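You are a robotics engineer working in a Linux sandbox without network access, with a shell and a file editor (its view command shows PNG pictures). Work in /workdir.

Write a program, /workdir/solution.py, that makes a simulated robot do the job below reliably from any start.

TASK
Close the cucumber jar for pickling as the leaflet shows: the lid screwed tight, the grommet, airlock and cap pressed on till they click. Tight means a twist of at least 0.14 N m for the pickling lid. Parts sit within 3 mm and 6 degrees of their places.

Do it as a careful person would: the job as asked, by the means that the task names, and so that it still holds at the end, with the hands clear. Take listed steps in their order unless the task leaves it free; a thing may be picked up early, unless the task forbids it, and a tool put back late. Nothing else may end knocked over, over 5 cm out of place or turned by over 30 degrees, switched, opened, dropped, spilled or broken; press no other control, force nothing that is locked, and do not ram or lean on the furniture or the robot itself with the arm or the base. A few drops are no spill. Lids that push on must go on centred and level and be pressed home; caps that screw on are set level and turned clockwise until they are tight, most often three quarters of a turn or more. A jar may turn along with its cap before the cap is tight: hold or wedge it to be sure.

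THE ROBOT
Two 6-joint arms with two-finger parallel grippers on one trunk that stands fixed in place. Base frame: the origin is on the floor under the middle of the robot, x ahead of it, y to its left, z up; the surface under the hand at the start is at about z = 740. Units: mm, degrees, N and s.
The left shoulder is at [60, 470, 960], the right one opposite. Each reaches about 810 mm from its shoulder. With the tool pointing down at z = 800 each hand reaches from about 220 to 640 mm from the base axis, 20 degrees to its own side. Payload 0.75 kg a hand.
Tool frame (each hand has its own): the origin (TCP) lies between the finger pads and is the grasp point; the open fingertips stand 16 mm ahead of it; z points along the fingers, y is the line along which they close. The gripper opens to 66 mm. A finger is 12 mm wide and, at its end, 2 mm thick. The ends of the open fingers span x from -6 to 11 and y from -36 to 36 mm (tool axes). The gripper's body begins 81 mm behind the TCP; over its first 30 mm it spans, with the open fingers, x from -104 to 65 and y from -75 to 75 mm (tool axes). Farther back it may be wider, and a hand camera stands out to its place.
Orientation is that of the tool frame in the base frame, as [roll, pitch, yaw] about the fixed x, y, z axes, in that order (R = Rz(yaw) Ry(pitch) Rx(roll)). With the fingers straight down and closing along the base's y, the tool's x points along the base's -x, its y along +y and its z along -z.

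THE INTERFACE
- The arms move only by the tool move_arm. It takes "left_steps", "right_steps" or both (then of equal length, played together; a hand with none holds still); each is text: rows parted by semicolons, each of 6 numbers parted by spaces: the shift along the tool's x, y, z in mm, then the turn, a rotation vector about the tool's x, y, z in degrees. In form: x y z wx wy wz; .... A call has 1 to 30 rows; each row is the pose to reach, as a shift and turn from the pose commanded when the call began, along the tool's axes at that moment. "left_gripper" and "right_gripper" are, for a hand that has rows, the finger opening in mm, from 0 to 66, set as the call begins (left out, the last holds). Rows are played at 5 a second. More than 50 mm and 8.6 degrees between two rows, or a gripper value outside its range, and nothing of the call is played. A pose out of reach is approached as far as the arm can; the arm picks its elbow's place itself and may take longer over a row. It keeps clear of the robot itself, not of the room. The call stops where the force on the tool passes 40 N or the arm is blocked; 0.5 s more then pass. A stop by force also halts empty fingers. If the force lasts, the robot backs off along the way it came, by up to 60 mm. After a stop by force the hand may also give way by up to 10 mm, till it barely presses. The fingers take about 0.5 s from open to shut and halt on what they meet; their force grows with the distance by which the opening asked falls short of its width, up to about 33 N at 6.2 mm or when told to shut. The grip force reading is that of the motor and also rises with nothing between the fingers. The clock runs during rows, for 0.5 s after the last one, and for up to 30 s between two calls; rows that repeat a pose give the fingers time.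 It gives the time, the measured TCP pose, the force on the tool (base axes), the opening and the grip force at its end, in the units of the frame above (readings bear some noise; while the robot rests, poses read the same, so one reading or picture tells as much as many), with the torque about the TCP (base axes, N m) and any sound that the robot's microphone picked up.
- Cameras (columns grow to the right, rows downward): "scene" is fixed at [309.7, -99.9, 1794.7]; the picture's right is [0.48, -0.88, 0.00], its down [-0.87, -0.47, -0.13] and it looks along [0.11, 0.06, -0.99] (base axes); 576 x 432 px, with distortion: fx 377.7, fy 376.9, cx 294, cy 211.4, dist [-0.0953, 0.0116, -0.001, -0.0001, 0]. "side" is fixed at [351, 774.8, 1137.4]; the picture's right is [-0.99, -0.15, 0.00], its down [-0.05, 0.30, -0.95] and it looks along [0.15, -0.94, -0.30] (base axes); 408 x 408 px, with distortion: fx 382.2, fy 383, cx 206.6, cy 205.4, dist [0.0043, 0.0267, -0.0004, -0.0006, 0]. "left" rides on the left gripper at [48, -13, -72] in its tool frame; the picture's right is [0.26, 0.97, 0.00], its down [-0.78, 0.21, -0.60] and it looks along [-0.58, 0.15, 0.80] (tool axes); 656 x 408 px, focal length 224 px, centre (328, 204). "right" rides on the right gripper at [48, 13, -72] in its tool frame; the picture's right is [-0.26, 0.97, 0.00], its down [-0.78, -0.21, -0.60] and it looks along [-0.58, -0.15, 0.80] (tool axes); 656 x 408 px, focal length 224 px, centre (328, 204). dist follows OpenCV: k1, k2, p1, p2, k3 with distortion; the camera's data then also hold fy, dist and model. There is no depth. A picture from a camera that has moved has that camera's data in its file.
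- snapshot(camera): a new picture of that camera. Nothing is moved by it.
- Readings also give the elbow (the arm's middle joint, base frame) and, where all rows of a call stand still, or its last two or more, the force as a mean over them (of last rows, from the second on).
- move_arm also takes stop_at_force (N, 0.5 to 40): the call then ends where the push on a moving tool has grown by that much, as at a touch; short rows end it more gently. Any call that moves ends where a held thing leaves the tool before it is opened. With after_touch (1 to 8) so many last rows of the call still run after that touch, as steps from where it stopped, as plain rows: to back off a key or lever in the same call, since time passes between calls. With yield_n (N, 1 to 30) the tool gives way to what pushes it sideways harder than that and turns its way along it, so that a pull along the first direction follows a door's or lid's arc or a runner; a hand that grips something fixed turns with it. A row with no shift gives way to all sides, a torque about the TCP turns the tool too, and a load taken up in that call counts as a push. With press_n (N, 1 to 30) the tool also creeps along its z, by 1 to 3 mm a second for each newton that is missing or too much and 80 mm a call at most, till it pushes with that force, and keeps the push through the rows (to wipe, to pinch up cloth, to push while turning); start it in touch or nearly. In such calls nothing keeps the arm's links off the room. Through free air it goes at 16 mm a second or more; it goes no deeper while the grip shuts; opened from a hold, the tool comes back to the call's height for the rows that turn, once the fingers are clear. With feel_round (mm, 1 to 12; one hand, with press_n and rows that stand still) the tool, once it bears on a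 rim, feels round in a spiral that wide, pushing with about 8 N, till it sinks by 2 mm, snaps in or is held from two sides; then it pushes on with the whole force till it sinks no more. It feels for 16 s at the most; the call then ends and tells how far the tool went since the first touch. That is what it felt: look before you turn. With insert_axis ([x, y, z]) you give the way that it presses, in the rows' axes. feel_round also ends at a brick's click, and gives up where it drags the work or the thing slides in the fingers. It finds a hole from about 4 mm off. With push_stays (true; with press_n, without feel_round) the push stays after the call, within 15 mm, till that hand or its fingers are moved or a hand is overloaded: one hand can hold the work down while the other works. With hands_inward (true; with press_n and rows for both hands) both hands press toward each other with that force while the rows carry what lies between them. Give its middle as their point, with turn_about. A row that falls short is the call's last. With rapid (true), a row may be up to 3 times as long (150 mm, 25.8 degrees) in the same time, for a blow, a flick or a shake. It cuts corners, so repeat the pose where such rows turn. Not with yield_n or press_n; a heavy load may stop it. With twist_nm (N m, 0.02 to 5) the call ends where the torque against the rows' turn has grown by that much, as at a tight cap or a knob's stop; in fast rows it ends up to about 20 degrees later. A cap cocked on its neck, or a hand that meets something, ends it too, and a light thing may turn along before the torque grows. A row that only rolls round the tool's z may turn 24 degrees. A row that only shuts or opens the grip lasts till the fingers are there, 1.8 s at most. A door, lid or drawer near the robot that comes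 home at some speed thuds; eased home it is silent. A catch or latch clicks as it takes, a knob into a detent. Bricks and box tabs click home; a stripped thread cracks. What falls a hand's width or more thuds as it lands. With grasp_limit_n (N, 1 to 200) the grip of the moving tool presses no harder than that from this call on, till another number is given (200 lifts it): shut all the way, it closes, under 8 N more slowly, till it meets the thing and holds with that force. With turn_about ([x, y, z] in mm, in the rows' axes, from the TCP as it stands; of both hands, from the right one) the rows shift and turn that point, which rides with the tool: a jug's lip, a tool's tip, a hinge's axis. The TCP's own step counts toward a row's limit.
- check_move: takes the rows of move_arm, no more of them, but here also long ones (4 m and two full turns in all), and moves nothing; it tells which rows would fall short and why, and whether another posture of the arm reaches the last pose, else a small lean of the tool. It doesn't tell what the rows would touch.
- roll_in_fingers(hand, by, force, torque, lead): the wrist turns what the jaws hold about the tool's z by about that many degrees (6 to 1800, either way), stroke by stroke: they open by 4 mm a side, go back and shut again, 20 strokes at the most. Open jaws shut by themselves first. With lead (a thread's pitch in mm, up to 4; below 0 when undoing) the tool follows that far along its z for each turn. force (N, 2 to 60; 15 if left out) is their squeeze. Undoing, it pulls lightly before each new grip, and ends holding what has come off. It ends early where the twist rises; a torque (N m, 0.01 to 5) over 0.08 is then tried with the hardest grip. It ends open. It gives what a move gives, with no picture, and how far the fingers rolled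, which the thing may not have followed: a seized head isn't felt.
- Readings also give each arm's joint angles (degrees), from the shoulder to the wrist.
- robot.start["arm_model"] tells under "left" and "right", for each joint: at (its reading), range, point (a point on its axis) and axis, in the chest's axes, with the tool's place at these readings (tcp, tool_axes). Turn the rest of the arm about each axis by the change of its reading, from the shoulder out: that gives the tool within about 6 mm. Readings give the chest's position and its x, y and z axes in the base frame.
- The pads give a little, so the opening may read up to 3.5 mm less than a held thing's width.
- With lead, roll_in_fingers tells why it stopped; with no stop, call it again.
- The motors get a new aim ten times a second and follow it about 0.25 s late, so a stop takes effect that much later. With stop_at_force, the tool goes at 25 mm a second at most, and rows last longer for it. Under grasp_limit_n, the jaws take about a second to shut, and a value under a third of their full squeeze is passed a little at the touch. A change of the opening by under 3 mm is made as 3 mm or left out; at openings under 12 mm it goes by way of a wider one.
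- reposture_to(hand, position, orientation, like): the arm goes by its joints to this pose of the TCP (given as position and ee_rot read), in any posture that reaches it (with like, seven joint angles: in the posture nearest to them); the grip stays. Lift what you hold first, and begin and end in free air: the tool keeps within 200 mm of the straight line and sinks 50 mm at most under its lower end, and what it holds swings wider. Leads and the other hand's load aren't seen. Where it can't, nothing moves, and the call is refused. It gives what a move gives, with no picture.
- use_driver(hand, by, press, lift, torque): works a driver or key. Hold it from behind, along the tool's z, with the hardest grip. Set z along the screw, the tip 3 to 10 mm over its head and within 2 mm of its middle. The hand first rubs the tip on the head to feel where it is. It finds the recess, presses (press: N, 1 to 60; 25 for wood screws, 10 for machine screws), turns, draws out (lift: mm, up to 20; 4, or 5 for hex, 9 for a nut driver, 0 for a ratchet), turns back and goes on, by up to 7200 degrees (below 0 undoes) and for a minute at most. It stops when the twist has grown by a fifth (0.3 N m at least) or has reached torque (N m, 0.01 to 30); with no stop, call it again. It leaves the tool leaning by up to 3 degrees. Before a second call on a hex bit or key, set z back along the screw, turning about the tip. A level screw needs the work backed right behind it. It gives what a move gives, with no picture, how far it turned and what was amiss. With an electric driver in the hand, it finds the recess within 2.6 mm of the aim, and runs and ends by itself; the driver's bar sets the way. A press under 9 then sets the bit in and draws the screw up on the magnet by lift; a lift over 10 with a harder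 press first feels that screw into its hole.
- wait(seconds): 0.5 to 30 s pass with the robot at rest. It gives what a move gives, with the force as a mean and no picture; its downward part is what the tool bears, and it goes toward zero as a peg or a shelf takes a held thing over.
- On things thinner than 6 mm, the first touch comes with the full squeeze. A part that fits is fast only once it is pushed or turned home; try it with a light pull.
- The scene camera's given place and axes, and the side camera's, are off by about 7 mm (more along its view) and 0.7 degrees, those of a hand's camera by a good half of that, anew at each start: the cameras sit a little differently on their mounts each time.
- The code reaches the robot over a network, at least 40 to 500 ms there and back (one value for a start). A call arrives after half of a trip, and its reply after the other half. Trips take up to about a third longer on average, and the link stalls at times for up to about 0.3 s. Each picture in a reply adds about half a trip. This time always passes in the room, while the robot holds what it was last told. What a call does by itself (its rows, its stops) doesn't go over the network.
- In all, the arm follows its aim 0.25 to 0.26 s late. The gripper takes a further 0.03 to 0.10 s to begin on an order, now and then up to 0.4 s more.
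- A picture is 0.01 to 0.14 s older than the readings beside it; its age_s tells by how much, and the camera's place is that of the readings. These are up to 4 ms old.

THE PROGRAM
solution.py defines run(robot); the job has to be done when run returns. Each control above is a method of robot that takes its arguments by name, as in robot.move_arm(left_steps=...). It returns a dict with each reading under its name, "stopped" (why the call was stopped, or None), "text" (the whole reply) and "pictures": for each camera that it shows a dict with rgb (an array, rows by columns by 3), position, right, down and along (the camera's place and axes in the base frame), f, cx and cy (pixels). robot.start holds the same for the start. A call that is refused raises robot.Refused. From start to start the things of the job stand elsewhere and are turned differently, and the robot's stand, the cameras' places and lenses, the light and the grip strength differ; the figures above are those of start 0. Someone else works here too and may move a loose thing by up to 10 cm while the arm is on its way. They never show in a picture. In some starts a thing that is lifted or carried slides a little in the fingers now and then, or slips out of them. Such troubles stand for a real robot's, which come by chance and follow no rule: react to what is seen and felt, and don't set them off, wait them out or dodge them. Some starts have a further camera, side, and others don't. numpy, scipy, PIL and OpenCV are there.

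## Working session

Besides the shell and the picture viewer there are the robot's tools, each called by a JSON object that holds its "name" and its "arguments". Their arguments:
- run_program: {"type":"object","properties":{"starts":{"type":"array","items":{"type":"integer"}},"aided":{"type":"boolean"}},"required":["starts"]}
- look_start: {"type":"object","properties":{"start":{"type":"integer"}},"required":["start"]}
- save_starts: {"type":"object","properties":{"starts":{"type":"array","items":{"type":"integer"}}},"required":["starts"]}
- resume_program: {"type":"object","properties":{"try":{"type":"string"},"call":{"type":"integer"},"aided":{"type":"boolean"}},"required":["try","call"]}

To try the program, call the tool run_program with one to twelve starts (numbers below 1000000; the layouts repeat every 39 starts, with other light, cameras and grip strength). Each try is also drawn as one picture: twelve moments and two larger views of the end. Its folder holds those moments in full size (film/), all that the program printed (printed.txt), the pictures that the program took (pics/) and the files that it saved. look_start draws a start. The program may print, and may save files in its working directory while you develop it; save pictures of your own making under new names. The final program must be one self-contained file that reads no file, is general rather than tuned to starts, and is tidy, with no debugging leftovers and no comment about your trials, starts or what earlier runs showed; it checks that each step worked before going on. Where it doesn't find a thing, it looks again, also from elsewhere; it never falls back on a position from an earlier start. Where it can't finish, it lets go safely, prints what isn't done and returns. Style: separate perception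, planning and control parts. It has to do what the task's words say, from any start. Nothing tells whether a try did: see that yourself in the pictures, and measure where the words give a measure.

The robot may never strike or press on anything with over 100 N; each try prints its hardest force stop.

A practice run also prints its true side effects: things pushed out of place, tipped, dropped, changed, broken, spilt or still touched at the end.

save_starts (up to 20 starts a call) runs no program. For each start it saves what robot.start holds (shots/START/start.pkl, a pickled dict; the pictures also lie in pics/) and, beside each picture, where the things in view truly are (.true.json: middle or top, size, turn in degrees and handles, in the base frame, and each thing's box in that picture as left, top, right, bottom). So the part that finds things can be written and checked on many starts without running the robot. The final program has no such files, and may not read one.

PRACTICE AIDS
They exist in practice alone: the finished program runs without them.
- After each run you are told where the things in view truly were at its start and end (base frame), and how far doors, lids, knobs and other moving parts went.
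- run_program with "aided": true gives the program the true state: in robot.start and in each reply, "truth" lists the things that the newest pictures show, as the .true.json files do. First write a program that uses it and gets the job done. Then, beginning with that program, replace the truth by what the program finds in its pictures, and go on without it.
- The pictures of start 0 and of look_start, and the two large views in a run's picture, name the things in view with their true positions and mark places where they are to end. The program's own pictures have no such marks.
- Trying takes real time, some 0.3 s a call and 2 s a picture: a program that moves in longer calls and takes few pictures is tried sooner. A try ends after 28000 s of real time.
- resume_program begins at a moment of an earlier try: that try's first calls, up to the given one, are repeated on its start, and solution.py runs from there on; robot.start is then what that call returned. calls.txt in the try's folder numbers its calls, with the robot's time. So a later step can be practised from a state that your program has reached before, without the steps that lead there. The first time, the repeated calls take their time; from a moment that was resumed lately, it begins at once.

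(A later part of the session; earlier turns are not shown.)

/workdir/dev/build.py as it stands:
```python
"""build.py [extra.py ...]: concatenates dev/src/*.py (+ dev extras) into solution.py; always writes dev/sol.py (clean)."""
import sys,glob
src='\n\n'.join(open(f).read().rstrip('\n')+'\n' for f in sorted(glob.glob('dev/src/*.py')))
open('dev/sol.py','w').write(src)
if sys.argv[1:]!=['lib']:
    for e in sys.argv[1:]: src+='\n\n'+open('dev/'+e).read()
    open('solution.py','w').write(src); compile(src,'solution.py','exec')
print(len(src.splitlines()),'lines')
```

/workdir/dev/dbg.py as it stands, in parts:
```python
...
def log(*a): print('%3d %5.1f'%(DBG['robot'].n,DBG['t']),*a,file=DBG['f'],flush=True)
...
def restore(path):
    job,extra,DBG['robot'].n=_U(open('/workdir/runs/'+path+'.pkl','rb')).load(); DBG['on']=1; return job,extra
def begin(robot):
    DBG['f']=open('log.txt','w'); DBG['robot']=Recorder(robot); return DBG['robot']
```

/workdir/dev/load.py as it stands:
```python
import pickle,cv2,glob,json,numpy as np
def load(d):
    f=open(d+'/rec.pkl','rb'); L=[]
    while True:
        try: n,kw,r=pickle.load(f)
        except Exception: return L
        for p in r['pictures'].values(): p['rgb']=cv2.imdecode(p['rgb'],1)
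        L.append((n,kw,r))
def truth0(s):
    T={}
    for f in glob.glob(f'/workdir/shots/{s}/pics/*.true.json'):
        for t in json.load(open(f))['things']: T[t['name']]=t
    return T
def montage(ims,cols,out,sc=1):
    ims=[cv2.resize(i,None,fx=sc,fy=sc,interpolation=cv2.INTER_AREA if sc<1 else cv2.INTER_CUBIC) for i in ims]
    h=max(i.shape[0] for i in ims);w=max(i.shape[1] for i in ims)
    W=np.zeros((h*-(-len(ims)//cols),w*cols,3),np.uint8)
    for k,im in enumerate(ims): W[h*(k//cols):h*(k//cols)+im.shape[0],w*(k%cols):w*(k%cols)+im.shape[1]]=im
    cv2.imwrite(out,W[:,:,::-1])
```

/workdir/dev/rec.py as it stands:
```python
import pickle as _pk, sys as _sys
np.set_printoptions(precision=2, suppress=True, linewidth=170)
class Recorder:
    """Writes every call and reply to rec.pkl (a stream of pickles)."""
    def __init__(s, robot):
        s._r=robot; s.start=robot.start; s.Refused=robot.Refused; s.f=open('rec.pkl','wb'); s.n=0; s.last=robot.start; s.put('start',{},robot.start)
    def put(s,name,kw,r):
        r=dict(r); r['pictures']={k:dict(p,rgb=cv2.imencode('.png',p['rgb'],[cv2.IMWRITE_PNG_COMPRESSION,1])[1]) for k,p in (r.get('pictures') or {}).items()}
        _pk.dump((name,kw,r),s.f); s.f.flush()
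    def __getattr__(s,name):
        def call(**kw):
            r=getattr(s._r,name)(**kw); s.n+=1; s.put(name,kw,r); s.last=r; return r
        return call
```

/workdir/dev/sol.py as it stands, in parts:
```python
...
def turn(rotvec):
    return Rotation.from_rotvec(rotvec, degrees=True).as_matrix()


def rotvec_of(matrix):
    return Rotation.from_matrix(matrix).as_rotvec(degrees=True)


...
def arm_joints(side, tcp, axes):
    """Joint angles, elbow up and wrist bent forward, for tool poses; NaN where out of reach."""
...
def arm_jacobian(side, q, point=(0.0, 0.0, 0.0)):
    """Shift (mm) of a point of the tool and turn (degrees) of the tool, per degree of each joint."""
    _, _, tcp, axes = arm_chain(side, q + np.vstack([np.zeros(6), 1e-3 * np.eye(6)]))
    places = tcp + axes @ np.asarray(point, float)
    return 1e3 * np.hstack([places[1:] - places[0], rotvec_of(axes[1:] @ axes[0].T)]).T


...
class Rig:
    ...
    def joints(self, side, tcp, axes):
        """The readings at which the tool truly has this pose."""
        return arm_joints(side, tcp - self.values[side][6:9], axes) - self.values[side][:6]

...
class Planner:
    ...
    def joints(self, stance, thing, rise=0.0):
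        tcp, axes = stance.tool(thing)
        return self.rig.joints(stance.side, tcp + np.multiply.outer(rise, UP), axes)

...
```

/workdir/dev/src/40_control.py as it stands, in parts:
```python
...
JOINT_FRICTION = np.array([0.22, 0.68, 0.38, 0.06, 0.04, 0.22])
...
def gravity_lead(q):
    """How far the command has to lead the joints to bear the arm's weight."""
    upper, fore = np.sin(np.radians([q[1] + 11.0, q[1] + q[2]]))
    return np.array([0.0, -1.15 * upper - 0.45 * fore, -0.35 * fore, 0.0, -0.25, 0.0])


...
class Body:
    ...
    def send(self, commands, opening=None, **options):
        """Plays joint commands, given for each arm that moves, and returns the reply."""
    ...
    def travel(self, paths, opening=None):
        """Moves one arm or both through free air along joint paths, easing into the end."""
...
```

View /workdir/start0/pics/000_side.png

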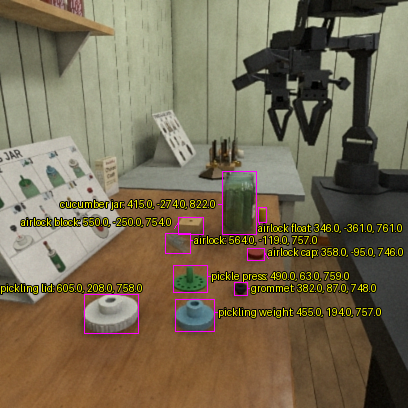

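```bash
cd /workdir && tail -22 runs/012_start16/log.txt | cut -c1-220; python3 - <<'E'
import sys; sys.path.insert(0,'dev')
from load import *
L=load('runs/012_start16')
print(L[-1][2]['text']); print(L[-1][2].keys())
for t in L[79][2]['truth']: print(t)
E
```

```text
 92 154.4   mv r 2 p [494.7 -93.3 778.4] lead [ 6.3  3.2 12.9] F [-0.2  0.5 -2.8] [ 0.06 -0.01  0.02] g 54.8 0.1  
 93 156.5   mv r 3 p [496.8 -91.9 781.5] lead [4.2 1.8 9.8] F [ 1.2  1.3 -0.5] [ 0.02 -0.01  0.  ] g 40.3 29.1 {'grasp_limit_n': 30} 
 94 158.2   mv r 3 p [492.9 -94.4 829.8] lead [ 4.7  3.1 12.7] F [ 0.7  0.7 -3.1] [ 0.01 -0.05  0.03] g 40.3 29.0  
 95 158.2     fit p95 lid 0.83/0.74/0.97 d [0.7 0.8 1. ] 0.9 deg foot [486.5 -97.2 790. ] 
 95 158.2 held [1.96 0.36 1.47] [-0.1  -0.   -0.99]
 96 163.1   mv r 15 p [ 142.1   64.9 1000. ] lead [-1.9  0.2 -9.2] F [-0.6  0.8  0.7] [-0.07  0.02  0.05] g 40.3 28.8  
 97 163.1     fit p97 jar 0.79/0.57/0.54 d [-0.2  0.4 -0.5] 0.0 deg foot [234.3 -17.6 738.7] 
 97 163.1     fit p97 jar 0.79/0.57/0.54 d [ 0.  -0.  -0.1] 0.0 deg foot [234.4 -17.6 738.7] 
 97 163.1     fit p97 lid 0.76/0.75/0.88 d [ 0.   0.2 -2.7] 0.2 deg foot [136.3  57.9 957.2] 
 98 166.1   mv r 5 p [239.6  -9.  964.5] lead [ 1.1 -3.1  4.9] F [1.5 5.2 0. ] [ 0.05 -0.04 -0.02] g 40.3 29.4  
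 99 167.6   mv r 2 p [239.3 -10.6 950.7] lead [ 1.7 -3.3  5. ] F [ 2.   4.3 -0.6] [-0.04  0.03 -0.05] g 40.3 28.9  
 99 167.6     miss [ 1.26 -1.4   1.88]
100 169.0   mv r 2 p [239.6 -11.9 951.5] lead [ 2.5 -3.7  6.5] F [ 1.9  5.6 -0.4] [ 0.01 -0.02 -0.07] g 40.3 29.4  
100 169.0     miss [ 0.96 -0.1   1.08]
101 170.5   mv r 2 p [241.2 -13.5 952. ] lead [ 1.8 -1.9  6.1] F [ 1.9  4.7 -0.1] [ 0.02  0.02 -0.02] g 40.3 28.7  
101 170.5     miss [-0.95  1.75  0.55]
102 171.9   mv r 2 p [240.6 -12.9 952. ] lead [ 1.3 -0.9  6.1] F [ 1.2  1.5 -1.4] [ 0.02 -0.01 -0.02] g 40.3 28.6  
102 171.9     miss [-0.21  1.11  0.55]
103 173.4   mv r 2 p [240.6 -12.9 952.3] lead [ 1.1 -0.   5.9] F [ 1.1  1.6 -1.1] [-0.06 -0.02  0.  ] g 40.3 29.0  
103 173.4     miss [-0.16  1.02  0.26]
104 174.8   mv r 2 p [240.4 -10.7 952.5] lead [ 1.2 -1.4  5.8] F [ 2.4  4.7 -1.3] [-0.04 -0.02 -0.03] g 40.3 29.2  
104 174.8 CHECKPOINT lid call 104
time_s: 174.8
left_position: [300.8, 539.8, 1110.7]
left_ee_rot: [179.9, -0.4, 170.2]
left_ft_force: [1.9, -0.3, 0.7]
left_torque: [0.04, -0.01, 0.01]
left_grip_width: 37.0
left_grip_force: 0.0
left_joint angles: [-16.0, -19.6, 0.0, 100.4, -0.3, 99.5, -25.9]
left_elbow: [16.9, 458.0, 1262.9]
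right_position: [240.4, -10.7, 952.5]
right_ee_rot: [-176.6, 7.0, -107.4]
right_ft_force: [2.4, 4.7, -1.3]
right_torque: [-0.04, -0.02, -0.03]
right_grip_width: 40.3
right_grip_force: 29.2
right_joint angles: [69.8, 23.6, 0.0, 78.1, -3.3, 71.2, -1.7]
right_elbow: [120.2, -306.0, 1211.1]
right joints allow a turn about the tool's z of: [170.0, -170.0]
chest position: [-0.1, -0.1, 960.2]
chest axes: [[1.0, 0.0, 0.0], [0.0, 1.0, 0.0], [0.0, 0.0, 1.0]]
dict_keys(['stopped', 'text', 'time_s', 'left_position', 'left_ee_rot', 'left_ft_force', 'left_torque', 'left_grip_width', 'left_grip_force', 'left_joint angles', 'left_elbow', 'right_position', 'right_ee_rot', 'right_ft_force', 'right_torque', 'right_grip_width', 'right_grip_force', 'right_joint angles', 'right_elbow', "right joints allow a turn about the tool's z of", 'chest position', 'chest axes', 'truth', 'pictures'])
{'name': 'cucumber jar', 'centre': [238.0, -20.0, 823.0], 'size': [94.0, 94.0, 165.0], 'yaw': 137.0, 'tilt': 0, 'foot_top_z': [740.0, 905.0]}
{'name': 'pickle press', 'centre': [239.0, -22.0, 881.0], 'size': [72.0, 72.0, 39.0], 'yaw': 37.0, 'tilt': 0, 'foot_top_z': [862.0, 901.0]}
{'name': 'pickling weight', 'centre': [240.0, -23.0, 883.0], 'size': [68.0, 65.0, 34.0], 'yaw': 65.0, 'tilt': 0, 'foot_top_z': [866.0, 900.0]}
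{'name': 'airlock float', 'centre': [513.0, -253.0, 761.0], 'size': [23.0, 23.0, 42.0], 'yaw': -60.0, 'tilt': 0, 'foot_top_z': [740.0, 782.0]}
{'name': 'pickling lid', 'centre': [494.0, -98.0, 758.0], 'size': [93.0, 93.0, 36.0], 'yaw': -114.0, 'tilt': 0, 'foot_top_z': [740.0, 776.0]}
{'name': 'grommet', 'centre': [203.0, -198.0, 748.0], 'size': [26.0, 26.0, 17.0], 'yaw': 81.0, 'tilt': 0, 'foot_top_z': [740.0, 757.0]}
{'name': 'airlock', 'centre': [340.0, -434.0, 757.0], 'size': [34.0, 34.0, 92.0], 'yaw': -130.0, 'tilt': 90, 'foot_top_z': [737.0, 777.0]}
{'name': 'airlock cap', 'centre': [366.0, -334.0, 746.0], 'size': [40.0, 40.0, 12.0], 'yaw': 67.0, 'tilt': 0, 'foot_top_z': [740.0, 752.0]}
{'name': 'airlock block', 'centre': [400.0, -250.0, 754.0], 'size': [70.0, 60.0, 28.0], 'yaw': -90.0, 'tilt': 0, 'foot_top_z': [740.0, 768.0]}
```

View /workdir/runs/012_start16/p097.png

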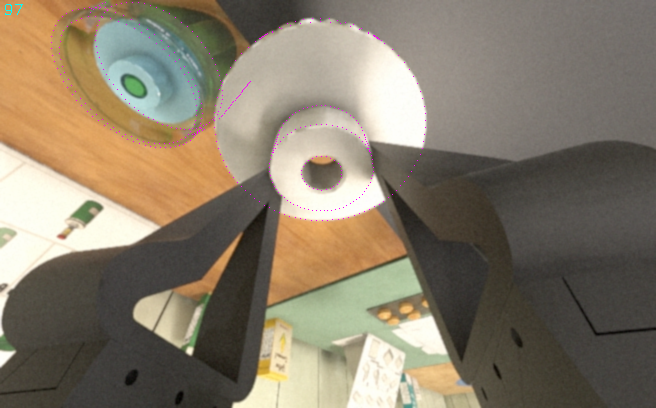

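```bash
cd /workdir && cat > dev/exp.py <<'E'
def jrow(a): 
    J=arm_jacobian(a.side,a.q); tau=J[:3].T@a.force*0.0573+J[3:].T@a.torque
    return tau
def run(robot):
    begin(robot); j,(st,goal)=restore('012_start16/ck_lid'); b=j.body; side=st.side; a=b.arms[side]
    b.travel({side:[j.planner.joints(st,goal,60)]})
    base=a.command.copy(); rnd=np.random.default_rng(1)
    down=np.sign(j.planner.joints(st,goal,50)-j.planner.joints(st,goal,60))
    log('down',j.planner.joints(st,goal,50)-j.planner.joints(st,goal,60))
    def rec(tag,c): log('J',tag,'c-q',(c-a.q-gravity_lead(a.q)),'tau',jrow(a))
    for name,D,prof in (('A',np.array([1.0,2.2,1.5,.8,.8,.8]),[1,1,.5,0,0]),('B',np.array([1.0,2.2,1.5,.8,.8,.8]),[1,1,.6,.3,.1,0,0]),('C',np.array([1.5,3,2.2,1.2,1.2,1.2]),[1,0,0])):
        for k in range(6):
            c=base+rnd.normal(size=6)*.2
            b.send({side:c-np.outer(prof,D*down)}); rec(name,c)
            if k<2:
                b.send({side:[c,c,c]}); rec(name+' wait',c)
    # dither
    for k in range(6):
        c=base+rnd.normal(size=6)*.3
        b.send({side:c+np.outer([2.5,-2.1,1.7,-1.4,1.1,-.8,.5,-.2,0,0],JOINT_FRICTION+.1)}); rec('D',c)
    # small steps of single joints
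    for jt in (0,2,3,4):
        c=a.command.copy()
        for d in [.1]*6+[-.1]*10:
            c[jt]+=d*(2 if jt==2 else 1); b.send({side:[c.copy(),c.copy()]}); log('S',jt,'%.2f %.2f %.2f'%(c[jt],a.q[jt],jrow(a)[jt]))
E
python3 dev/build.py rec.py dbg.py exp.py
```

```text
1468 lines
```

{"name": "resume_program", "arguments": {"try": "012_start16", "call": 104, "aided": true}}

```text
start 16: the program ran to its end; ended at 334 s after 95 calls; force stops 0; side effects: pk lid is still touched; picture: runs/013_start16/film.png
truly, at the start (base frame, mm): cucumber jar middle [238.0, -20.0, 822.0], turned 137.0 degrees; pickle press middle [307.0, -182.0, 759.0], turned 17.0 degrees; pickling weight middle [377.0, 169.0, 757.0], turned 86.0 degrees; airlock float middle [513.0, -253.0, 761.0], turned -60.0 degrees; pickling lid middle [494.0, -98.0, 758.0], turned -114.0 degrees; grommet middle [203.0, -198.0, 748.0], turned 81.0 degrees; airlock middle [340.0, -434.0, 757.0], turned -130.0 degrees; airlock cap middle [366.0, -334.0, 746.0], turned 67.0 degrees; airlock block middle [400.0, -250.0, 754.0], turned -90.0 degrees; pickling leaflet middle [696.0, -96.0, 873.0], turned -89.0 degrees
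truly, at the end (base frame, mm): cucumber jar middle [238.0, -20.0, 823.0], turned 137.0 degrees; pickle press middle [239.0, -22.0, 881.0], turned 37.0 degrees; pickling weight middle [239.0, -23.0, 883.0], turned 66.0 degrees; airlock float middle [513.0, -253.0, 761.0], turned -60.0 degrees; pickling lid middle [243.0, -15.0, 990.0], turned -84.0 degrees; grommet middle [203.0, -198.0, 748.0], turned 81.0 degrees; airlock middle [340.0, -434.0, 757.0], turned -130.0 degrees; airlock cap middle [366.0, -334.0, 746.0], turned 67.0 degrees; airlock block middle [400.0, -250.0, 754.0], turned -90.0 degrees
```

```bash
cd /workdir; grep -E " J | down" runs/013_start16/log.txt | cut -c11-; for k in 0 2 3 4; do grep " S $k" runs/013_start16/log.txt | cut -c15- | tr '\n' '|'; echo; done
```

```text
down [ 0.    0.18  1.63  0.   -1.81 -0.  ]
J A c-q [ 0.01  0.56  0.26  0.04  0.1  -0.66] tau [-0.09 -0.1  -0.13 -0.08 -0.04 -0.02]
J A wait c-q [ 0.01  0.59  0.15  0.04  0.19 -0.67] tau [ 0.26 -0.06  0.09  0.11  0.14  0.02]
J A c-q [-0.2   0.48  0.35 -0.08 -0.02 -0.39] tau [-0.15 -0.48 -0.27 -0.08  0.06  0.01]
J A wait c-q [-0.2   0.43  0.37 -0.07 -0.08 -0.39] tau [ 0.08 -0.72 -0.51  0.06 -0.02  0.07]
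J A c-q [-0.21  0.63  0.14 -0.22 -0.04  0.1 ] tau [ 0.5  -0.17  0.04  0.18  0.12  0.02]
J A c-q [-0.14  0.35  0.55 -0.08 -0.18 -0.39] tau [-0.25 -0.12 -0.3  -0.14 -0.16  0.  ]
J A c-q [-0.32  0.27  0.62  0.07 -0.24 -0.49] tau [ 0.24 -0.98 -0.61  0.08  0.02  0.04]
J A c-q [-0.15  0.49  0.38  0.   -0.24 -0.58] tau [-0.15 -0.26 -0.03 -0.05  0.12  0.04]
J B c-q [-0.43  0.58  0.13 -0.07 -0.12 -0.4 ] tau [ 0.38 -0.25  0.08  0.19  0.16  0.05]
J B wait c-q [-0.41  0.61  0.02 -0.07 -0.05 -0.38] tau [0.09 0.49 0.72 0.05 0.31 0.01]
J B c-q [-0.29  0.65  0.12 -0.26 -0.05 -0.36] tau [-0.29 -0.42 -0.54 -0.14 -0.19  0.03]
J B wait c-q [-0.29  0.67  0.06 -0.26 -0.   -0.36] tau [-0.09 -0.17 -0.19 -0.08 -0.07  0.04]
J B c-q [-0.17  0.74 -0.04 -0.02 -0.07 -0.35] tau [-0.08 -0.56 -0.07 -0.01  0.19  0.03]
J B c-q [-0.07  0.57  0.49  0.01 -0.21 -0.36] tau [ 0.11 -0.32 -0.49  0.11 -0.23  0.07]
J B c-q [-0.26  0.19  1.04  0.01 -0.48 -0.42] tau [-0.14 -0.46 -0.52 -0.02 -0.18  0.01]
J B c-q [-0.23  0.59  0.3  -0.03 -0.08 -0.25] tau [ 0.03 -0.76 -0.48  0.08  0.    0.07]
J C c-q [-0.33  0.57  0.51 -0.15 -0.3  -0.14] tau [ 0.11 -0.82 -0.81  0.01 -0.22  0.05]
J C wait c-q [-0.29  0.51  0.53 -0.26 -0.35 -0.07] tau [ 0.48 -0.64 -0.56  0.14 -0.13  0.04]
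J C c-q [-0.15  0.68  0.01 -0.09  0.1  -0.21] tau [ 0.11 -0.67 -0.62  0.02 -0.16  0.02]
J C wait c-q [-0.15  0.62  0.02 -0.09  0.06 -0.21] tau [ 0.11 -0.15 -0.19  0.02 -0.07  0.02]
J C c-q [ 0.08  0.7   0.6  -0.   -0.35 -0.02] tau [ 0.03 -0.45 -0.19  0.01  0.11  0.04]
J C c-q [ 0.07  0.72  0.1  -0.08 -0.22 -0.27] tau [-0.06 -0.34  0.03 -0.03  0.14  0.05]
J C c-q [-0.03  0.54  1.08 -0.07 -0.67  0.18] tau [-0.01 -0.33 -0.09  0.01  0.08  0.01]
J C c-q [-0.02  0.81  0.38 -0.08 -0.23 -0.01] tau [ 0.01 -0.91 -0.79  0.01 -0.18  0.04]
J D c-q [ 0.02 -0.35  0.11 -0.08 -0.52 -0.04] tau [ 0.07  0.95  0.52  0.04 -0.01 -0.03]
J D c-q [-0.3  -0.51 -0.13 -0.11  0.17 -0.03] tau [ 0.33 -0.58 -1.71  0.11 -1.09 -0.01]
J D c-q [-0.02 -0.31  0.22 -0.31 -0.6  -0.16] tau [-0.26  0.62  0.58 -0.11  0.18  0.02]
J D c-q [ 0.09 -0.09  0.22 -0.14 -0.34  0.2 ] tau [-0.12  0.54  0.62 -0.    0.25  0.01]
J D c-q [ 0.11 -0.04 -0.72 -0.08  0.3   0.25] tau [-0.1   0.13 -0.32 -0.01 -0.32 -0.03]
J D c-q [-0.29 -0.22 -0.21 -0.11 -0.32 -0.22] tau [0.05 0.88 0.77 0.12 0.22 0.07]
69.84 70.04 -0.22|69.94 70.03 -0.31|70.04 70.07 0.23|70.14 70.06 -0.41|70.24 70.06 -0.15|70.34 70.08 -0.05|70.24 70.09 0.21|70.14 70.09 0.01|70.04 70.09 0.15|69.94 70.09 0.05|69.84 70.08 0.03|69.74 69.92 -0.20|69.64 69.91 0.41|69.54 69.86 0.29|69.44 69.78 0.14|69.34 69.71 0.32|
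71.17 71.69 -0.44|71.37 71.69 -0.77|71.57 71.78 -0.08|71.77 71.82 -0.58|71.97 71.84 0.18|72.17 72.18 -1.27|71.97 72.27 -0.20|71.77 72.13 1.47|71.57 72.11 1.34|71.37 71.84 1.44|71.17 71.91 0.18|70.97 71.82 0.93|70.77 71.29 1.52|70.57 71.27 1.12|70.37 71.10 1.24|70.17 70.93 0.35|
-2.78 -2.58 0.07|-2.68 -2.58 -0.06|-2.58 -2.57 0.09|-2.48 -2.57 -0.09|-2.38 -2.28 -0.16|-2.28 -2.28 -0.10|-2.38 -2.28 -0.01|-2.48 -2.28 0.04|-2.58 -2.29 -0.10|-2.68 -2.29 0.04|-2.78 -2.28 0.19|-2.88 -2.28 -0.08|-2.98 -2.75 -0.05|-3.08 -2.75 0.13|-3.18 -2.77 0.11|-3.28 -2.76 0.13|
78.75 78.75 -0.46|78.85 79.54 0.59|78.95 79.45 0.53|79.05 79.47 0.07|79.15 79.49 0.10|79.25 79.37 -0.24|79.15 79.34 -0.48|79.05 79.29 -0.31|78.95 79.26 -0.35|78.85 79.40 0.30|78.75 79.42 0.14|78.65 79.01 -0.11|78.55 79.01 -0.17|78.45 79.03 0.51|78.35 79.06 0.58|78.25 78.80 0.05|
```

```bash
cd /workdir && cat > dev/t_joint.py <<'E'
import sys; sys.path.insert(0,'dev')
from load import *; from sol import *
np.set_printoptions(precision=2,suppress=True,linewidth=200)
L=load(sys.argv[1]); side='right'
P=None
for i,(n,kw,r) in enumerate(L):
    if side+'_position' not in r: continue
    A=Rotation.from_euler('xyz',r[side+'_ee_rot'],degrees=True).as_matrix(); p=np.array(r[side+'_position'])
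    q=arm_joints(side,p,A); jr=np.delete(r[side+'_joint angles'],2)
    if P is None: P,R=p.copy(),A.copy()
    if side+'_steps' in kw:
        row=np.array(kw[side+'_steps'].split(';')[-1].split(),float); P=P+R@row[:3]; R=R@turn(row[3:])
    if int(sys.argv[2])<=i<int(sys.argv[3]): print(i,r['time_s'],'jr',jr,'ik-jr',q-jr,'c-p',P-p,rotvec_of(R@A.T),'c-jr',arm_joints(side,P,R)-jr)
E
python3 dev/t_joint.py runs/013_start16 0 32
```

```text
0 174.8 jr [69.8 23.6 78.1 -3.3 71.2 -1.7] ik-jr [-0.02 -0.07  0.07  0.07 -0.03 -0.06] c-p [0. 0. 0.] [0. 0. 0.] c-jr [-0.02 -0.07  0.07  0.07 -0.03 -0.06]
1 176.4 jr [69.8 22.6 72.2 -3.2 78.8 -1.8] ik-jr [ 0.01 -0.17  0.2   0.01 -0.15  0.05] c-p [0.79 3.12 4.6 ] [ 0.49 -0.21  0.02] c-jr [ 0.06  0.06 -0.99 -0.03  0.28  0.06]
2 178.4 jr [69.8 21.4 71.3 -3.7 79.  -1. ] ik-jr [-0.01 -0.12  0.15  0.08 -0.01 -0.  ] c-p [ -1.29   1.29 -12.52] [-1.57  0.63  0.76] c-jr [ 0.13  1.42 -0.02  0.22  0.26 -0.65]
3 180.0 jr [69.8 21.4 71.3 -3.7 79.  -1. ] ik-jr [-0.   -0.15  0.26  0.08 -0.1   0.01] c-p [ -1.19   1.39 -12.12] [-1.57  0.63  0.76] c-jr [ 0.13  1.42 -0.02  0.22  0.26 -0.65]
4 182.0 jr [69.8 21.4 71.3 -3.2 79.  -1.3] ik-jr [ 0.03 -0.09  0.07  0.01 -0.07  0.06] c-p [  0.78   0.53 -12.23] [-1.48  0.51  0.3 ] c-jr [-0.04  1.37 -0.01  0.03  0.09 -0.32]
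5 183.7 jr [69.8 21.4 71.3 -3.1 79.  -1.3] ik-jr [ 0.02 -0.03  0.05 -0.09 -0.    0.05] c-p [  0.78   0.63 -11.83] [-1.38  0.47  0.3 ] c-jr [-0.04  1.37 -0.01 -0.07  0.09 -0.32]
6 185.7 jr [69.8 21.2 71.2 -3.  79.1 -1.9] ik-jr [-0.   -0.19  0.2   0.02 -0.14 -0.  ] c-p [  1.71   1.3  -12.3 ] [-1.4   0.39 -0.19] c-jr [-0.08  1.43 -0.08 -0.11 -0.01  0.11]
7 187.7 jr [69.8 21.4 70.9 -3.4 79.5 -1.2] ik-jr [-0.08 -0.13  0.19  0.1  -0.15  0.04] c-p [  0.21   0.49 -12.17] [-1.39  0.48  0.36] c-jr [-0.09  1.21  0.31  0.11 -0.16 -0.33]
8 189.7 jr [69.5 21.1 71.  -3.5 79.2 -1.2] ik-jr [ 0.02 -0.08 -0.01  0.03 -0.01 -0.01] c-p [  1.23   0.06 -11.94] [-1.29  0.57  0.27] c-jr [-0.17  1.18  0.17  0.17 -0.07 -0.48]
9 191.7 jr [70.3 21.1 71.1 -2.9 79.3 -1.1] ik-jr [ 0.01 -0.14  0.09 -0.01 -0.02  0.06] c-p [  0.39   1.54 -12.38] [-1.29  0.5   0.54] c-jr [-0.02  1.34  0.03  0.1  -0.09 -0.51]
10 194.1 jr [70.1 20.9 71.4 -3.3 78.8 -1.5] ik-jr [-0.03 -0.14  0.15  0.07 -0.01  0.02] c-p [  3.13   1.12 -11.83] [-1.27  0.43  0.07] c-jr [-0.34  1.43 -0.16  0.09  0.04 -0.37]
11 195.7 jr [70.1 20.9 71.4 -3.3 78.9 -1.5] ik-jr [-0.05 -0.17  0.26  0.07 -0.19  0.  ] c-p [  3.03   1.32 -11.53] [-1.27  0.43  0.07] c-jr [-0.34  1.43 -0.16  0.09 -0.06 -0.37]
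12 198.2 jr [70.  20.9 71.4 -3.1 79.  -1.5] ik-jr [ 0.01 -0.07  0.1   0.06 -0.03  0.02] c-p [  2.53   1.14 -12.36] [-1.45  0.3   0.19] c-jr [-0.15  1.57 -0.21 -0.11  0.09 -0.34]
13 199.8 jr [70.  20.9 71.4 -3.1 79.  -1.5] ik-jr [ 0.01 -0.09  0.17  0.06 -0.08  0.01] c-p [  2.53   1.24 -12.16] [-1.45  0.3   0.19] c-jr [-0.15  1.57 -0.21 -0.11  0.09 -0.34]
14 202.2 jr [70.  21.2 71.7 -3.4 79.1 -1.6] ik-jr [ 0.03 -0.09  0.05 -0.06  0.03  0.1 ] c-p [  1.04   2.39 -12.23] [-1.28  0.5   0.28] c-jr [-0.02  1.63 -0.42  0.02  0.13 -0.24]
15 204.7 jr [70.  21.  71.1 -3.4 79.  -1.5] ik-jr [-0.01 -0.11  0.24  0.06 -0.13  0.05] c-p [ -0.4    1.31 -13.77] [-1.48  0.61  0.4 ] c-jr [ 0.04  1.44  0.29  0.18 -0.17 -0.3 ]
16 207.1 jr [70.  21.6 70.3 -3.5 79.5 -1.5] ik-jr [ 0.01 -0.05  0.11 -0.05 -0.07  0.08] c-p [  0.64  -0.59 -13.44] [-1.38  0.55  0.28] c-jr [-0.13  1.11  0.72  0.05 -0.38 -0.33]
17 209.4 jr [70.  21.4 70.9 -3.2 79.3 -1.6] ik-jr [ 0.02 -0.16  0.12 -0.04 -0.06  0.04] c-p [  1.14   1.   -12.87] [-1.44  0.56  0.12] c-jr [-0.09  1.41 -0.02  0.03  0.03 -0.2 ]
18 211.1 jr [69.9 21.3 71.1 -3.  79.2 -1.9] ik-jr [ 0.01 -0.04  0.08  0.01 -0.06 -0.01] c-p [  2.26   0.44 -13.8 ] [-1.45  0.45 -0.07] c-jr [-0.2   1.5   0.17 -0.05 -0.19 -0.13]
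19 212.8 jr [69.9 21.4 71.2 -2.9 79.2 -1.9] ik-jr [-0.04 -0.08 -0.03  0.01 -0.01 -0.07] c-p [  2.26   0.54 -13.3 ] [-1.38  0.32 -0.09] c-jr [-0.2   1.4   0.07 -0.15 -0.19 -0.13]
20 214.4 jr [69.9 21.  71.7 -3.2 78.6 -1.8] ik-jr [-0.04 -0.09  0.09  0.01 -0.12  0.03] c-p [  0.8    1.66 -12.07] [-1.44  0.5   0.16] c-jr [-0.06  1.57 -0.33  0.01  0.16 -0.17]
21 216.1 jr [69.9 21.  71.7 -3.2 78.6 -1.8] ik-jr [-0.04 -0.03  0.08  0.   -0.07  0.02] c-p [  0.8    1.76 -11.57] [-1.34  0.47  0.16] c-jr [-0.06  1.57 -0.33  0.01  0.16 -0.17]
22 217.7 jr [69.9 21.3 70.7 -3.3 79.5 -1.7] ik-jr [-0.07 -0.18  0.21 -0.02 -0.15  0.07] c-p [ -1.53   1.92 -15.39] [-1.53  0.67  0.22] c-jr [ 0.14  1.49  0.39  0.08 -0.33  0.05]
23 219.4 jr [69.9 21.1 71.3 -3.3 79.5 -2. ] ik-jr [-0.06 -0.1   0.22  0.   -0.16  0.07] c-p [ -0.75   3.12 -12.82] [-1.27  0.46  0.45] c-jr [ 0.13  1.61 -0.1   0.03 -0.21 -0.19]
24 221.1 jr [69.7 21.2 70.2 -3.2 79.5 -1.8] ik-jr [ 0.04 -0.05  0.08  0.02 -0.05  0.05] c-p [ -0.66   0.87 -16.6 ] [-1.53  0.62 -0.07] c-jr [ 0.14  1.47  0.73  0.04 -0.55  0.24]
25 222.8 jr [69.7 21.1 71.4 -3.2 79.1 -2.1] ik-jr [ 0.03 -0.11  0.11  0.03 -0.14  0.06] c-p [ -0.35   1.89 -15.18] [-1.58  0.6   0.11] c-jr [ 0.14  1.69  0.07  0.05 -0.2   0.06]
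26 225.8 jr [70.3 22.1 71.2 -3.2 79.5 -1.5] ik-jr [-0.06 -0.1   0.12  0.   -0.13  0.05] c-p [-0.25  3.13 -3.42] [0.05 0.02 0.19] c-jr [ 0.08  0.53 -0.2   0.04 -0.47  0.01]
27 228.9 jr [70.  22.3 71.4 -3.1 78.5 -1.6] ik-jr [ 0.05 -0.09  0.16  0.03 -0.07  0.08] c-p [ 1.91  0.6  -0.91] [-0.23  0.07 -0.18] c-jr [-0.13  0.36 -0.4   0.02  0.27  0.07]
28 231.9 jr [70.2 21.6 70.6 -2.8 80.3 -2. ] ik-jr [ 0.02 -0.07  0.08 -0.03 -0.02  0.11] c-p [ 0.82  2.73 -4.32] [-0.11 -0.18  0.28] c-jr [ 0.11  0.61 -0.15 -0.22 -0.44 -0.04]
29 234.9 jr [69.2 22.1 71.  -3.3 79.2 -1.9] ik-jr [ 0.07 -0.15  0.17 -0.04 -0.05  0.12] c-p [-0.91  2.49 -6.33] [-0.47  0.14  0.03] c-jr [ 0.29  0.73 -0.03 -0.09 -0.22  0.33]
30 238.0 jr [69.5 21.9 72.1 -3.5 78.6 -2.3] ik-jr [ 0.01 -0.09  0.21  0.01 -0.09  0.02] c-p [-0.72  3.89 -1.73] [-0.21  0.12 -0.05] c-jr [ 0.24  0.84 -0.94  0.02  0.38  0.28]
31 241.0 jr [70.1 21.6 71.4 -2.8 79.3 -1.5] ik-jr [-0.07 -0.04  0.13  0.03 -0.08 -0.04] c-p [ 2.56  2.77 -2.79] [ 0.01 -0.05  0.05] c-jr [-0.24  0.73 -0.52  0.01 -0.23 -0.25]
```

```bash
cd /workdir && python3 dev/t_joint.py runs/013_start16 47 96 | sed 's/ik-jr \[[^]]*\]//' | cut -c1-170
```

```text
47 264.6 jr [69.7 21.5 71.3 -2.5 79.  -1.9]  c-p [ 3.58  0.9  -4.49] [-0.53 -0.1  -0.27] c-jr [-0.23  0.83 -0.42 -0.31  0.07  0.16]
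48 266.1 jr [69.7 21.5 71.6 -2.5 78.9 -1.9]  c-p [ 3.31  1.09 -4.12] [-0.53 -0.09 -0.27] c-jr [-0.23  0.82 -0.52 -0.3   0.17  0.16]
49 267.5 jr [69.6 21.5 71.6 -2.5 78.9 -1.9]  c-p [ 2.94  0.47 -5.36] [-0.72 -0.02 -0.27] c-jr [-0.13  0.82 -0.32 -0.3   0.17  0.16]
50 269.0 jr [69.6 21.5 71.6 -2.5 79.  -1.8]  c-p [ 2.67  0.36 -6.29] [-0.81  0.02 -0.17] c-jr [-0.13  0.82 -0.12 -0.3   0.07  0.06]
51 270.4 jr [69.6 21.5 71.6 -2.5 78.9 -1.8]  c-p [ 2.2  -0.56 -7.42] [-1.09  0.12 -0.17] c-jr [-0.13  0.82  0.08 -0.3   0.17  0.06]
52 271.8 jr [69.6 21.5 71.7 -2.5 79.2 -1.8]  c-p [ 2.13 -0.29 -8.25] [-1.    0.1  -0.17] c-jr [-0.13  0.82  0.19 -0.3  -0.13  0.06]
53 273.2 jr [69.6 21.5 72.  -2.5 79.  -1.9]  c-p [ 2.05 -0.22 -7.57] [-1.    0.1  -0.17] c-jr [-0.13  0.82  0.09 -0.3   0.07  0.16]
54 274.7 jr [69.6 21.5 72.  -2.5 79.1 -1.9]  c-p [ 2.23  0.81 -6.35] [-0.81  0.03 -0.17] c-jr [-0.13  0.82 -0.11 -0.3  -0.03  0.16]
55 276.3 jr [69.6 21.5 72.  -2.5 79.4 -1.9]  c-p [ 2.9   2.24 -5.42] [-0.37 -0.22 -0.18] c-jr [-0.13  0.82 -0.32 -0.3  -0.33  0.16]
56 277.7 jr [69.6 21.5 71.9 -2.5 79.4 -1.9]  c-p [ 2.97  2.76 -4.69] [-0.24 -0.17 -0.17] c-jr [-0.13  0.82 -0.42 -0.3  -0.33  0.16]
57 279.1 jr [69.5 21.5 71.7 -2.5 79.5 -1.9]  c-p [ 2.74  2.97 -4.56] [-0.15 -0.21 -0.17] c-jr [-0.03  0.82 -0.42 -0.3  -0.43  0.16]
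58 280.5 jr [69.5 21.5 71.6 -2.5 79.  -2. ]  c-p [ 2.41  2.49 -4.03] [-0.44 -0.12 -0.17] c-jr [-0.03  0.82 -0.52 -0.3   0.07  0.26]
59 282.0 jr [69.5 21.5 71.6 -2.5 79.2 -2. ]  c-p [ 2.58  3.5  -3.19] [-0.15 -0.22 -0.17] c-jr [-0.03  0.83 -0.72 -0.31 -0.13  0.26]
60 283.5 jr [69.5 21.5 71.3 -2.5 79.4 -2. ]  c-p [ 2.55  3.3  -3.95] [-0.06 -0.26 -0.17] c-jr [-0.03  0.83 -0.63 -0.31 -0.33  0.26]
61 284.9 jr [69.5 21.5 71.1 -2.5 79.3 -2. ]  c-p [ 2.41  3.3  -3.5 ] [-0.16 -0.24 -0.17] c-jr [-0.03  0.83 -0.63 -0.31 -0.23  0.26]
62 286.3 jr [69.5 21.5 71.  -2.5 79.3 -2. ]  c-p [ 2.27  3.7  -3.26] [-0.07 -0.28 -0.18] c-jr [-0.03  0.83 -0.73 -0.31 -0.23  0.26]
63 287.7 jr [69.5 21.5 70.7 -2.5 79.1 -2. ]  c-p [ 2.04  2.99 -3.81] [-0.32 -0.1  -0.16] c-jr [-0.03  0.83 -0.63 -0.31 -0.03  0.26]
64 289.2 jr [69.5 21.5 70.7 -2.5 79.1 -2. ]  c-p [ 1.62  3.01 -4.03] [-0.29 -0.   -0.17] c-jr [-0.03  0.83 -0.63 -0.21 -0.03  0.26]
65 290.7 jr [69.5 21.5 70.7 -2.5 79.1 -2. ]  c-p [ 1.3   3.13 -4.14] [-0.25  0.09 -0.17] c-jr [-0.03  0.83 -0.63 -0.11 -0.03  0.26]
66 292.1 jr [69.4 21.5 70.7 -2.5 79.  -2. ]  c-p [ 0.77  3.05 -4.36] [-0.31  0.22 -0.18] c-jr [ 0.07  0.83 -0.63 -0.01  0.07  0.26]
67 293.5 jr [69.4 21.4 70.7 -2.5 79.  -2. ]  c-p [ 0.45  3.17 -4.37] [-0.28  0.31 -0.18] c-jr [ 0.07  0.93 -0.63  0.09  0.07  0.26]
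68 295.0 jr [69.4 21.4 70.7 -2.3 79.  -1.9]  c-p [ 1.13  2.59 -4.29] [-0.43  0.15 -0.13] c-jr [ 0.07  0.93 -0.63 -0.01  0.07  0.16]
69 296.4 jr [69.4 21.4 70.6 -2.3 79.  -1.9]  c-p [ 0.71  2.71 -4.5 ] [-0.39  0.25 -0.14] c-jr [ 0.07  0.93 -0.53  0.09  0.07  0.16]
70 297.8 jr [69.4 21.4 70.6 -2.3 79.  -1.9]  c-p [ 0.93  2.49 -4.69] [-0.43  0.15 -0.13] c-jr [ 0.07  0.93 -0.53 -0.01  0.07  0.16]
71 299.2 jr [69.4 21.4 70.6 -2.3 79.  -1.9]  c-p [ 1.16  2.28 -4.78] [-0.46  0.06 -0.13] c-jr [ 0.07  0.93 -0.53 -0.11  0.07  0.16]
72 300.7 jr [69.4 21.4 70.3 -2.3 79.4 -1.9]  c-p [ 1.38  2.66 -6.26] [-0.4  -0.06 -0.02] c-jr [ 0.07  0.93 -0.23 -0.21 -0.33  0.16]
73 302.1 jr [69.4 21.4 70.3 -2.3 79.4 -1.9]  c-p [ 1.6   2.44 -6.45] [-0.44 -0.16 -0.02] c-jr [ 0.07  0.93 -0.23 -0.31 -0.33  0.16]
74 303.5 jr [69.4 21.5 70.3 -2.3 79.4 -1.9]  c-p [ 1.82  2.32 -6.53] [-0.57 -0.22 -0.01] c-jr [ 0.07  0.83 -0.23 -0.41 -0.33  0.16]
75 304.9 jr [69.4 21.5 70.2 -2.3 79.4 -1.9]  c-p [ 2.04  2.1  -6.61] [-0.6  -0.31 -0.01] c-jr [ 0.07  0.83 -0.13 -0.51 -0.33  0.16]
76 306.4 jr [69.4 21.5 70.2 -2.8 79.  -1.9]  c-p [ 0.46  1.38 -6.8 ] [-0.77  0.15 -0.13] c-jr [ 0.07  0.83 -0.13 -0.1   0.07  0.16]
77 307.9 jr [69.4 21.5 70.3 -2.8 79.  -1.9]  c-p [ 0.78  1.36 -6.68] [-0.81  0.06 -0.12] c-jr [ 0.07  0.83 -0.23 -0.2   0.07  0.16]
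78 309.4 jr [69.4 21.4 70.3 -2.8 79.  -1.9]  c-p [ 1.1   1.34 -6.56] [-0.84 -0.03 -0.02] c-jr [ 0.07  0.93 -0.23 -0.3   0.07  0.15]
79 311.0 jr [69.4 21.4 70.3 -2.8 79.  -1.9]  c-p [ 1.42  1.33 -6.44] [-0.88 -0.13 -0.01] c-jr [ 0.07  0.93 -0.23 -0.4   0.07  0.15]
80 312.4 jr [69.4 21.4 70.4 -2.8 78.8 -1.9]  c-p [ 1.1   0.7  -6.29] [-1.06 -0.06 -0.02] c-jr [ 0.07  0.93 -0.33 -0.4   0.37  0.15]
81 313.9 jr [69.4 21.4 70.3 -2.8 79.5 -1.9]  c-p [ 1.58  2.48 -6.35] [-0.49 -0.24 -0.02] c-jr [ 0.07  0.93 -0.23 -0.4  -0.23  0.15]
82 315.4 jr [69.4 21.4 70.3 -2.8 79.6 -1.9]  c-p [ 1.37  2.05 -6.6 ] [-0.68 -0.18 -0.03] c-jr [ 0.07  0.93 -0.23 -0.4  -0.23  0.15]
83 316.8 jr [69.4 21.4 70.2 -2.8 79.6 -1.9]  c-p [ 1.15  1.73 -6.75] [-0.77 -0.14 -0.03] c-jr [ 0.07  0.93 -0.13 -0.4  -0.13  0.15]
84 318.3 jr [69.4 21.4 70.2 -2.8 79.5 -1.9]  c-p [ 0.93  1.21 -6.8 ] [-0.87 -0.11 -0.04] c-jr [ 0.07  0.93 -0.13 -0.4   0.07  0.15]
85 319.7 jr [69.4 21.4 70.2 -2.8 79.4 -1.9]  c-p [ 0.71  0.68 -6.84] [-1.06 -0.04 -0.04] c-jr [ 0.07  0.93 -0.13 -0.4   0.27  0.15]
86 321.2 jr [69.4 21.4 70.3 -2.8 79.4 -1.9]  c-p [ 0.83  1.11 -6.7 ] [-0.96 -0.08 -0.04] c-jr [ 0.07  0.93 -0.23 -0.4   0.17  0.15]
87 322.6 jr [69.3 21.4 70.3 -2.8 79.4 -2. ]  c-p [ 0.95  1.53 -6.45] [-0.87 -0.11 -0.03] c-jr [ 0.17  0.93 -0.23 -0.4   0.07  0.25]
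88 324.0 jr [69.3 21.4 70.3 -2.8 79.4 -2. ]  c-p [ 0.97  1.95 -6.3 ] [-0.78 -0.15 -0.03] c-jr [ 0.17  0.93 -0.23 -0.4  -0.03  0.25]
89 325.4 jr [69.3 21.4 70.3 -2.8 79.4 -2. ]  c-p [ 1.08  2.38 -6.25] [-0.59 -0.21 -0.02] c-jr [ 0.17  0.93 -0.23 -0.4  -0.13  0.25]
90 326.9 jr [69.3 21.4 70.3 -2.8 79.4 -2. ]  c-p [ 1.2  2.7 -6.3] [-0.49 -0.25 -0.02] c-jr [ 0.17  0.93 -0.23 -0.4  -0.23  0.25]
91 328.3 jr [69.3 21.4 70.3 -2.8 79.1 -2. ]  c-p [ 1.02  1.93 -6.55] [-0.78 -0.16 -0.01] c-jr [ 0.17  0.93 -0.23 -0.4  -0.03  0.25]
92 329.7 jr [69.3 21.4 70.3 -2.8 79.1 -2. ]  c-p [ 1.14  2.25 -6.5 ] [-0.69 -0.19 -0.01] c-jr [ 0.17  0.93 -0.23 -0.4  -0.13  0.25]
93 331.1 jr [69.3 21.4 70.3 -2.8 79.1 -2. ]  c-p [ 1.15  2.57 -6.54] [-0.56 -0.13  0.01] c-jr [ 0.17  0.93 -0.23 -0.4  -0.23  0.25]
94 332.5 jr [69.3 21.4 70.3 -2.8 79.1 -2. ]  c-p [ 1.17  2.8  -6.59] [-0.47 -0.17  0.02] c-jr [ 0.17  0.93 -0.23 -0.4  -0.33  0.25]
95 333.9 jr [69.3 21.4 70.2 -2.8 78.8 -2. ]  c-p [ 0.69  2.12 -6.84] [-0.66 -0.11  0.02] c-jr [ 0.17  0.93 -0.13 -0.4  -0.13  0.25]
```

```bash
cd /workdir && cat > dev/exp.py <<'E'
def run(robot):
    begin(robot); j,(st,goal)=restore('012_start16/ck_lid'); b=j.body; side=st.side; a=b.arms[side]
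    b.travel({side:[j.planner.joints(st,goal,60)]})
    base=a.command.copy(); rnd=np.random.default_rng(1)
    W=np.array([0,0,0,0,0,1.6])
    D=np.array([1.0,2.2,1.5,.8,-.8,0])
    def rec(tag,c): log('J',tag,'c-q',(c-a.q-gravity_lead(a.q)))
    for k in range(7):
        c=base+rnd.normal(size=6)*.2
        b.send({side:np.vstack([c-np.outer([1,1,.5,0],D),c+W,c,c])}); rec('A',c)
    for jt in (4,3,0):
        c=a.command.copy()
        for d in [.1]*5+[-.1]*9:
            c[jt]+=d; b.send({side:[c+W,c.copy(),c.copy()]}); log('S',jt,'%.2f %.2f'%(c[jt],a.q[jt]),c-a.q)
E
python3 dev/build.py rec.py dbg.py exp.py
```

```text
1457 lines
```

{"name": "resume_program", "arguments": {"try": "012_start16", "call": 104, "aided": true}}

```text
start 16: the program ran to its end; ended at 263 s after 50 calls; force stops 0; side effects: pk lid is still touched; picture: runs/014_start16/film.png
truly, at the start (base frame, mm): cucumber jar middle [238.0, -20.0, 822.0], turned 137.0 degrees; pickle press middle [307.0, -182.0, 759.0], turned 17.0 degrees; pickling weight middle [377.0, 169.0, 757.0], turned 86.0 degrees; airlock float middle [513.0, -253.0, 761.0], turned -60.0 degrees; pickling lid middle [494.0, -98.0, 758.0], turned -114.0 degrees; grommet middle [203.0, -198.0, 748.0], turned 81.0 degrees; airlock middle [340.0, -434.0, 757.0], turned -130.0 degrees; airlock cap middle [366.0, -334.0, 746.0], turned 67.0 degrees; airlock block middle [400.0, -250.0, 754.0], turned -90.0 degrees; pickling leaflet middle [696.0, -96.0, 873.0], turned -89.0 degrees
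truly, at the end (base frame, mm): cucumber jar middle [238.0, -20.0, 823.0], turned 137.0 degrees; pickle press middle [239.0, -22.0, 881.0], turned 37.0 degrees; pickling weight middle [239.0, -23.0, 883.0], turned 66.0 degrees; airlock float middle [513.0, -253.0, 761.0], turned -60.0 degrees; pickling lid middle [241.0, -18.0, 983.0], turned -84.0 degrees; grommet middle [203.0, -198.0, 748.0], turned 81.0 degrees; airlock middle [340.0, -434.0, 757.0], turned -130.0 degrees; airlock cap middle [366.0, -334.0, 746.0], turned 67.0 degrees; airlock block middle [400.0, -250.0, 754.0], turned -90.0 degrees; pinwheel middle [330.0, 806.0, 755.0], turned -100.0 degrees; pinwheel middle [250.0, 806.0, 755.0], turned 11.0 degrees
```

```bash
cd /workdir; grep -E " J | S " runs/014_start16/log.txt | cut -c11-
```

```text
J A c-q [ 0.14  0.36  0.34 -0.18 -0.36 -0.36]
J A c-q [ 0.26  0.56  0.16  0.01  0.01 -0.25]
J A c-q [ 0.3   0.56 -0.03 -0.06  0.28 -0.33]
J A c-q [ 0.28  0.48  0.28 -0.19 -0.23 -0.25]
J A c-q [ 0.32  0.51 -0.15 -0.25  0.3  -0.31]
J A c-q [ 0.18  0.41  0.07 -0.06  0.16 -0.17]
J A c-q [ 0.25  0.42  0.11 -0.16  0.05 -0.41]
S 4 78.52 78.66 [ 0.22 -0.64 -0.28 -0.17 -0.15 -0.34]
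S 4 78.62 78.81 [ 0.2  -0.63 -0.33 -0.08 -0.2  -0.27]
S 4 78.72 79.12 [ 0.22 -0.71 -0.27 -0.23 -0.4  -0.5 ]
S 4 78.82 79.35 [ 0.19 -0.94 -0.19 -0.15 -0.53 -0.23]
S 4 78.92 79.24 [ 0.15 -0.94 -0.19 -0.06 -0.32 -0.19]
S 4 78.82 79.09 [ 0.15 -0.9  -0.28 -0.05 -0.27 -0.3 ]
S 4 78.72 78.97 [ 0.17 -0.89 -0.32 -0.25 -0.26 -0.35]
S 4 78.62 78.97 [ 0.16 -0.89 -0.32 -0.13 -0.36 -0.48]
S 4 78.52 78.98 [ 0.14 -0.92 -0.28 -0.04 -0.46 -0.42]
S 4 78.42 78.94 [ 0.14 -0.97 -0.17 -0.26 -0.53 -0.28]
S 4 78.32 78.94 [ 0.12 -1.   -0.15 -0.14 -0.62 -0.42]
S 4 78.22 78.93 [ 0.1  -1.02 -0.14 -0.15 -0.71 -0.34]
S 4 78.12 78.20 [ 0.1  -0.96 -0.53 -0.04 -0.09 -0.5 ]
S 4 78.02 78.48 [ 0.06 -1.   -0.41 -0.13 -0.46 -0.51]
S 3 -3.20 -2.94 [ 0.1  -0.98 -0.47 -0.26 -0.52 -0.32]
S 3 -3.10 -2.83 [ 0.08 -0.99 -0.34 -0.27 -0.54 -0.22]
S 3 -3.00 -2.83 [ 0.09 -0.98 -0.31 -0.17 -0.28 -0.32]
S 3 -2.90 -2.73 [ 0.08 -0.97 -0.34 -0.17 -0.27 -0.31]
S 3 -2.80 -2.53 [ 0.06 -0.98 -0.34 -0.27 -0.27 -0.29]
S 3 -2.90 -2.53 [ 0.09 -0.99 -0.32 -0.37 -0.27 -0.27]
S 3 -3.00 -2.63 [ 0.08 -0.99 -0.32 -0.37 -0.27 -0.29]
S 3 -3.10 -2.70 [ 0.07 -1.02 -0.32 -0.4  -0.13 -0.13]
S 3 -3.20 -2.82 [ 0.07 -1.05 -0.26 -0.38 -0.26 -0.25]
S 3 -3.30 -2.90 [ 0.11 -0.92 -0.47 -0.4  -0.27 -0.12]
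S 3 -3.40 -2.97 [ 0.13 -0.92 -0.47 -0.43 -0.25  0.08]
S 3 -3.50 -3.19 [ 0.08 -0.99 -0.38 -0.3  -0.19 -0.12]
S 3 -3.60 -3.32 [ 0.08 -0.95 -0.49 -0.28  0.08 -0.35]
S 3 -3.70 -3.43 [ 0.07 -0.98 -0.48 -0.27  0.1  -0.38]
S 0 69.73 69.53 [ 0.2  -1.03 -0.38 -0.25 -0.45 -0.43]
S 0 69.83 69.61 [ 0.23 -1.   -0.41 -0.15 -0.44 -0.42]
S 0 69.93 69.75 [ 0.18 -1.04 -0.32 -0.05 -0.69 -0.37]
S 0 70.03 69.73 [ 0.3  -1.01 -0.39 -0.29 -0.15 -0.24]
S 0 70.13 69.95 [ 0.19 -1.06 -0.33 -0.15 -0.17 -0.48]
S 0 70.03 69.96 [ 0.08 -1.04 -0.37 -0.27 -0.14 -0.37]
S 0 69.93 70.01 [-0.08 -1.06 -0.36 -0.06 -0.14 -0.46]
S 0 69.83 69.97 [-0.13 -1.03 -0.43 -0.18  0.01 -0.3 ]
S 0 69.73 69.98 [-0.25 -1.02 -0.46 -0.13  0.01 -0.63]
S 0 69.63 70.02 [-0.39 -0.94 -0.67  0.    0.08 -0.2 ]
S 0 69.53 69.76 [-0.22 -0.94 -0.69 -0.28 -0.02 -0.27]
S 0 69.43 69.77 [-0.33 -0.97 -0.63 -0.07 -0.15 -0.32]
S 0 69.33 69.72 [-0.39 -0.92 -0.56 -0.25 -0.48 -0.41]
S 0 69.23 69.69 [-0.46 -1.03 -0.3  -0.14 -0.52 -0.5 ]
```

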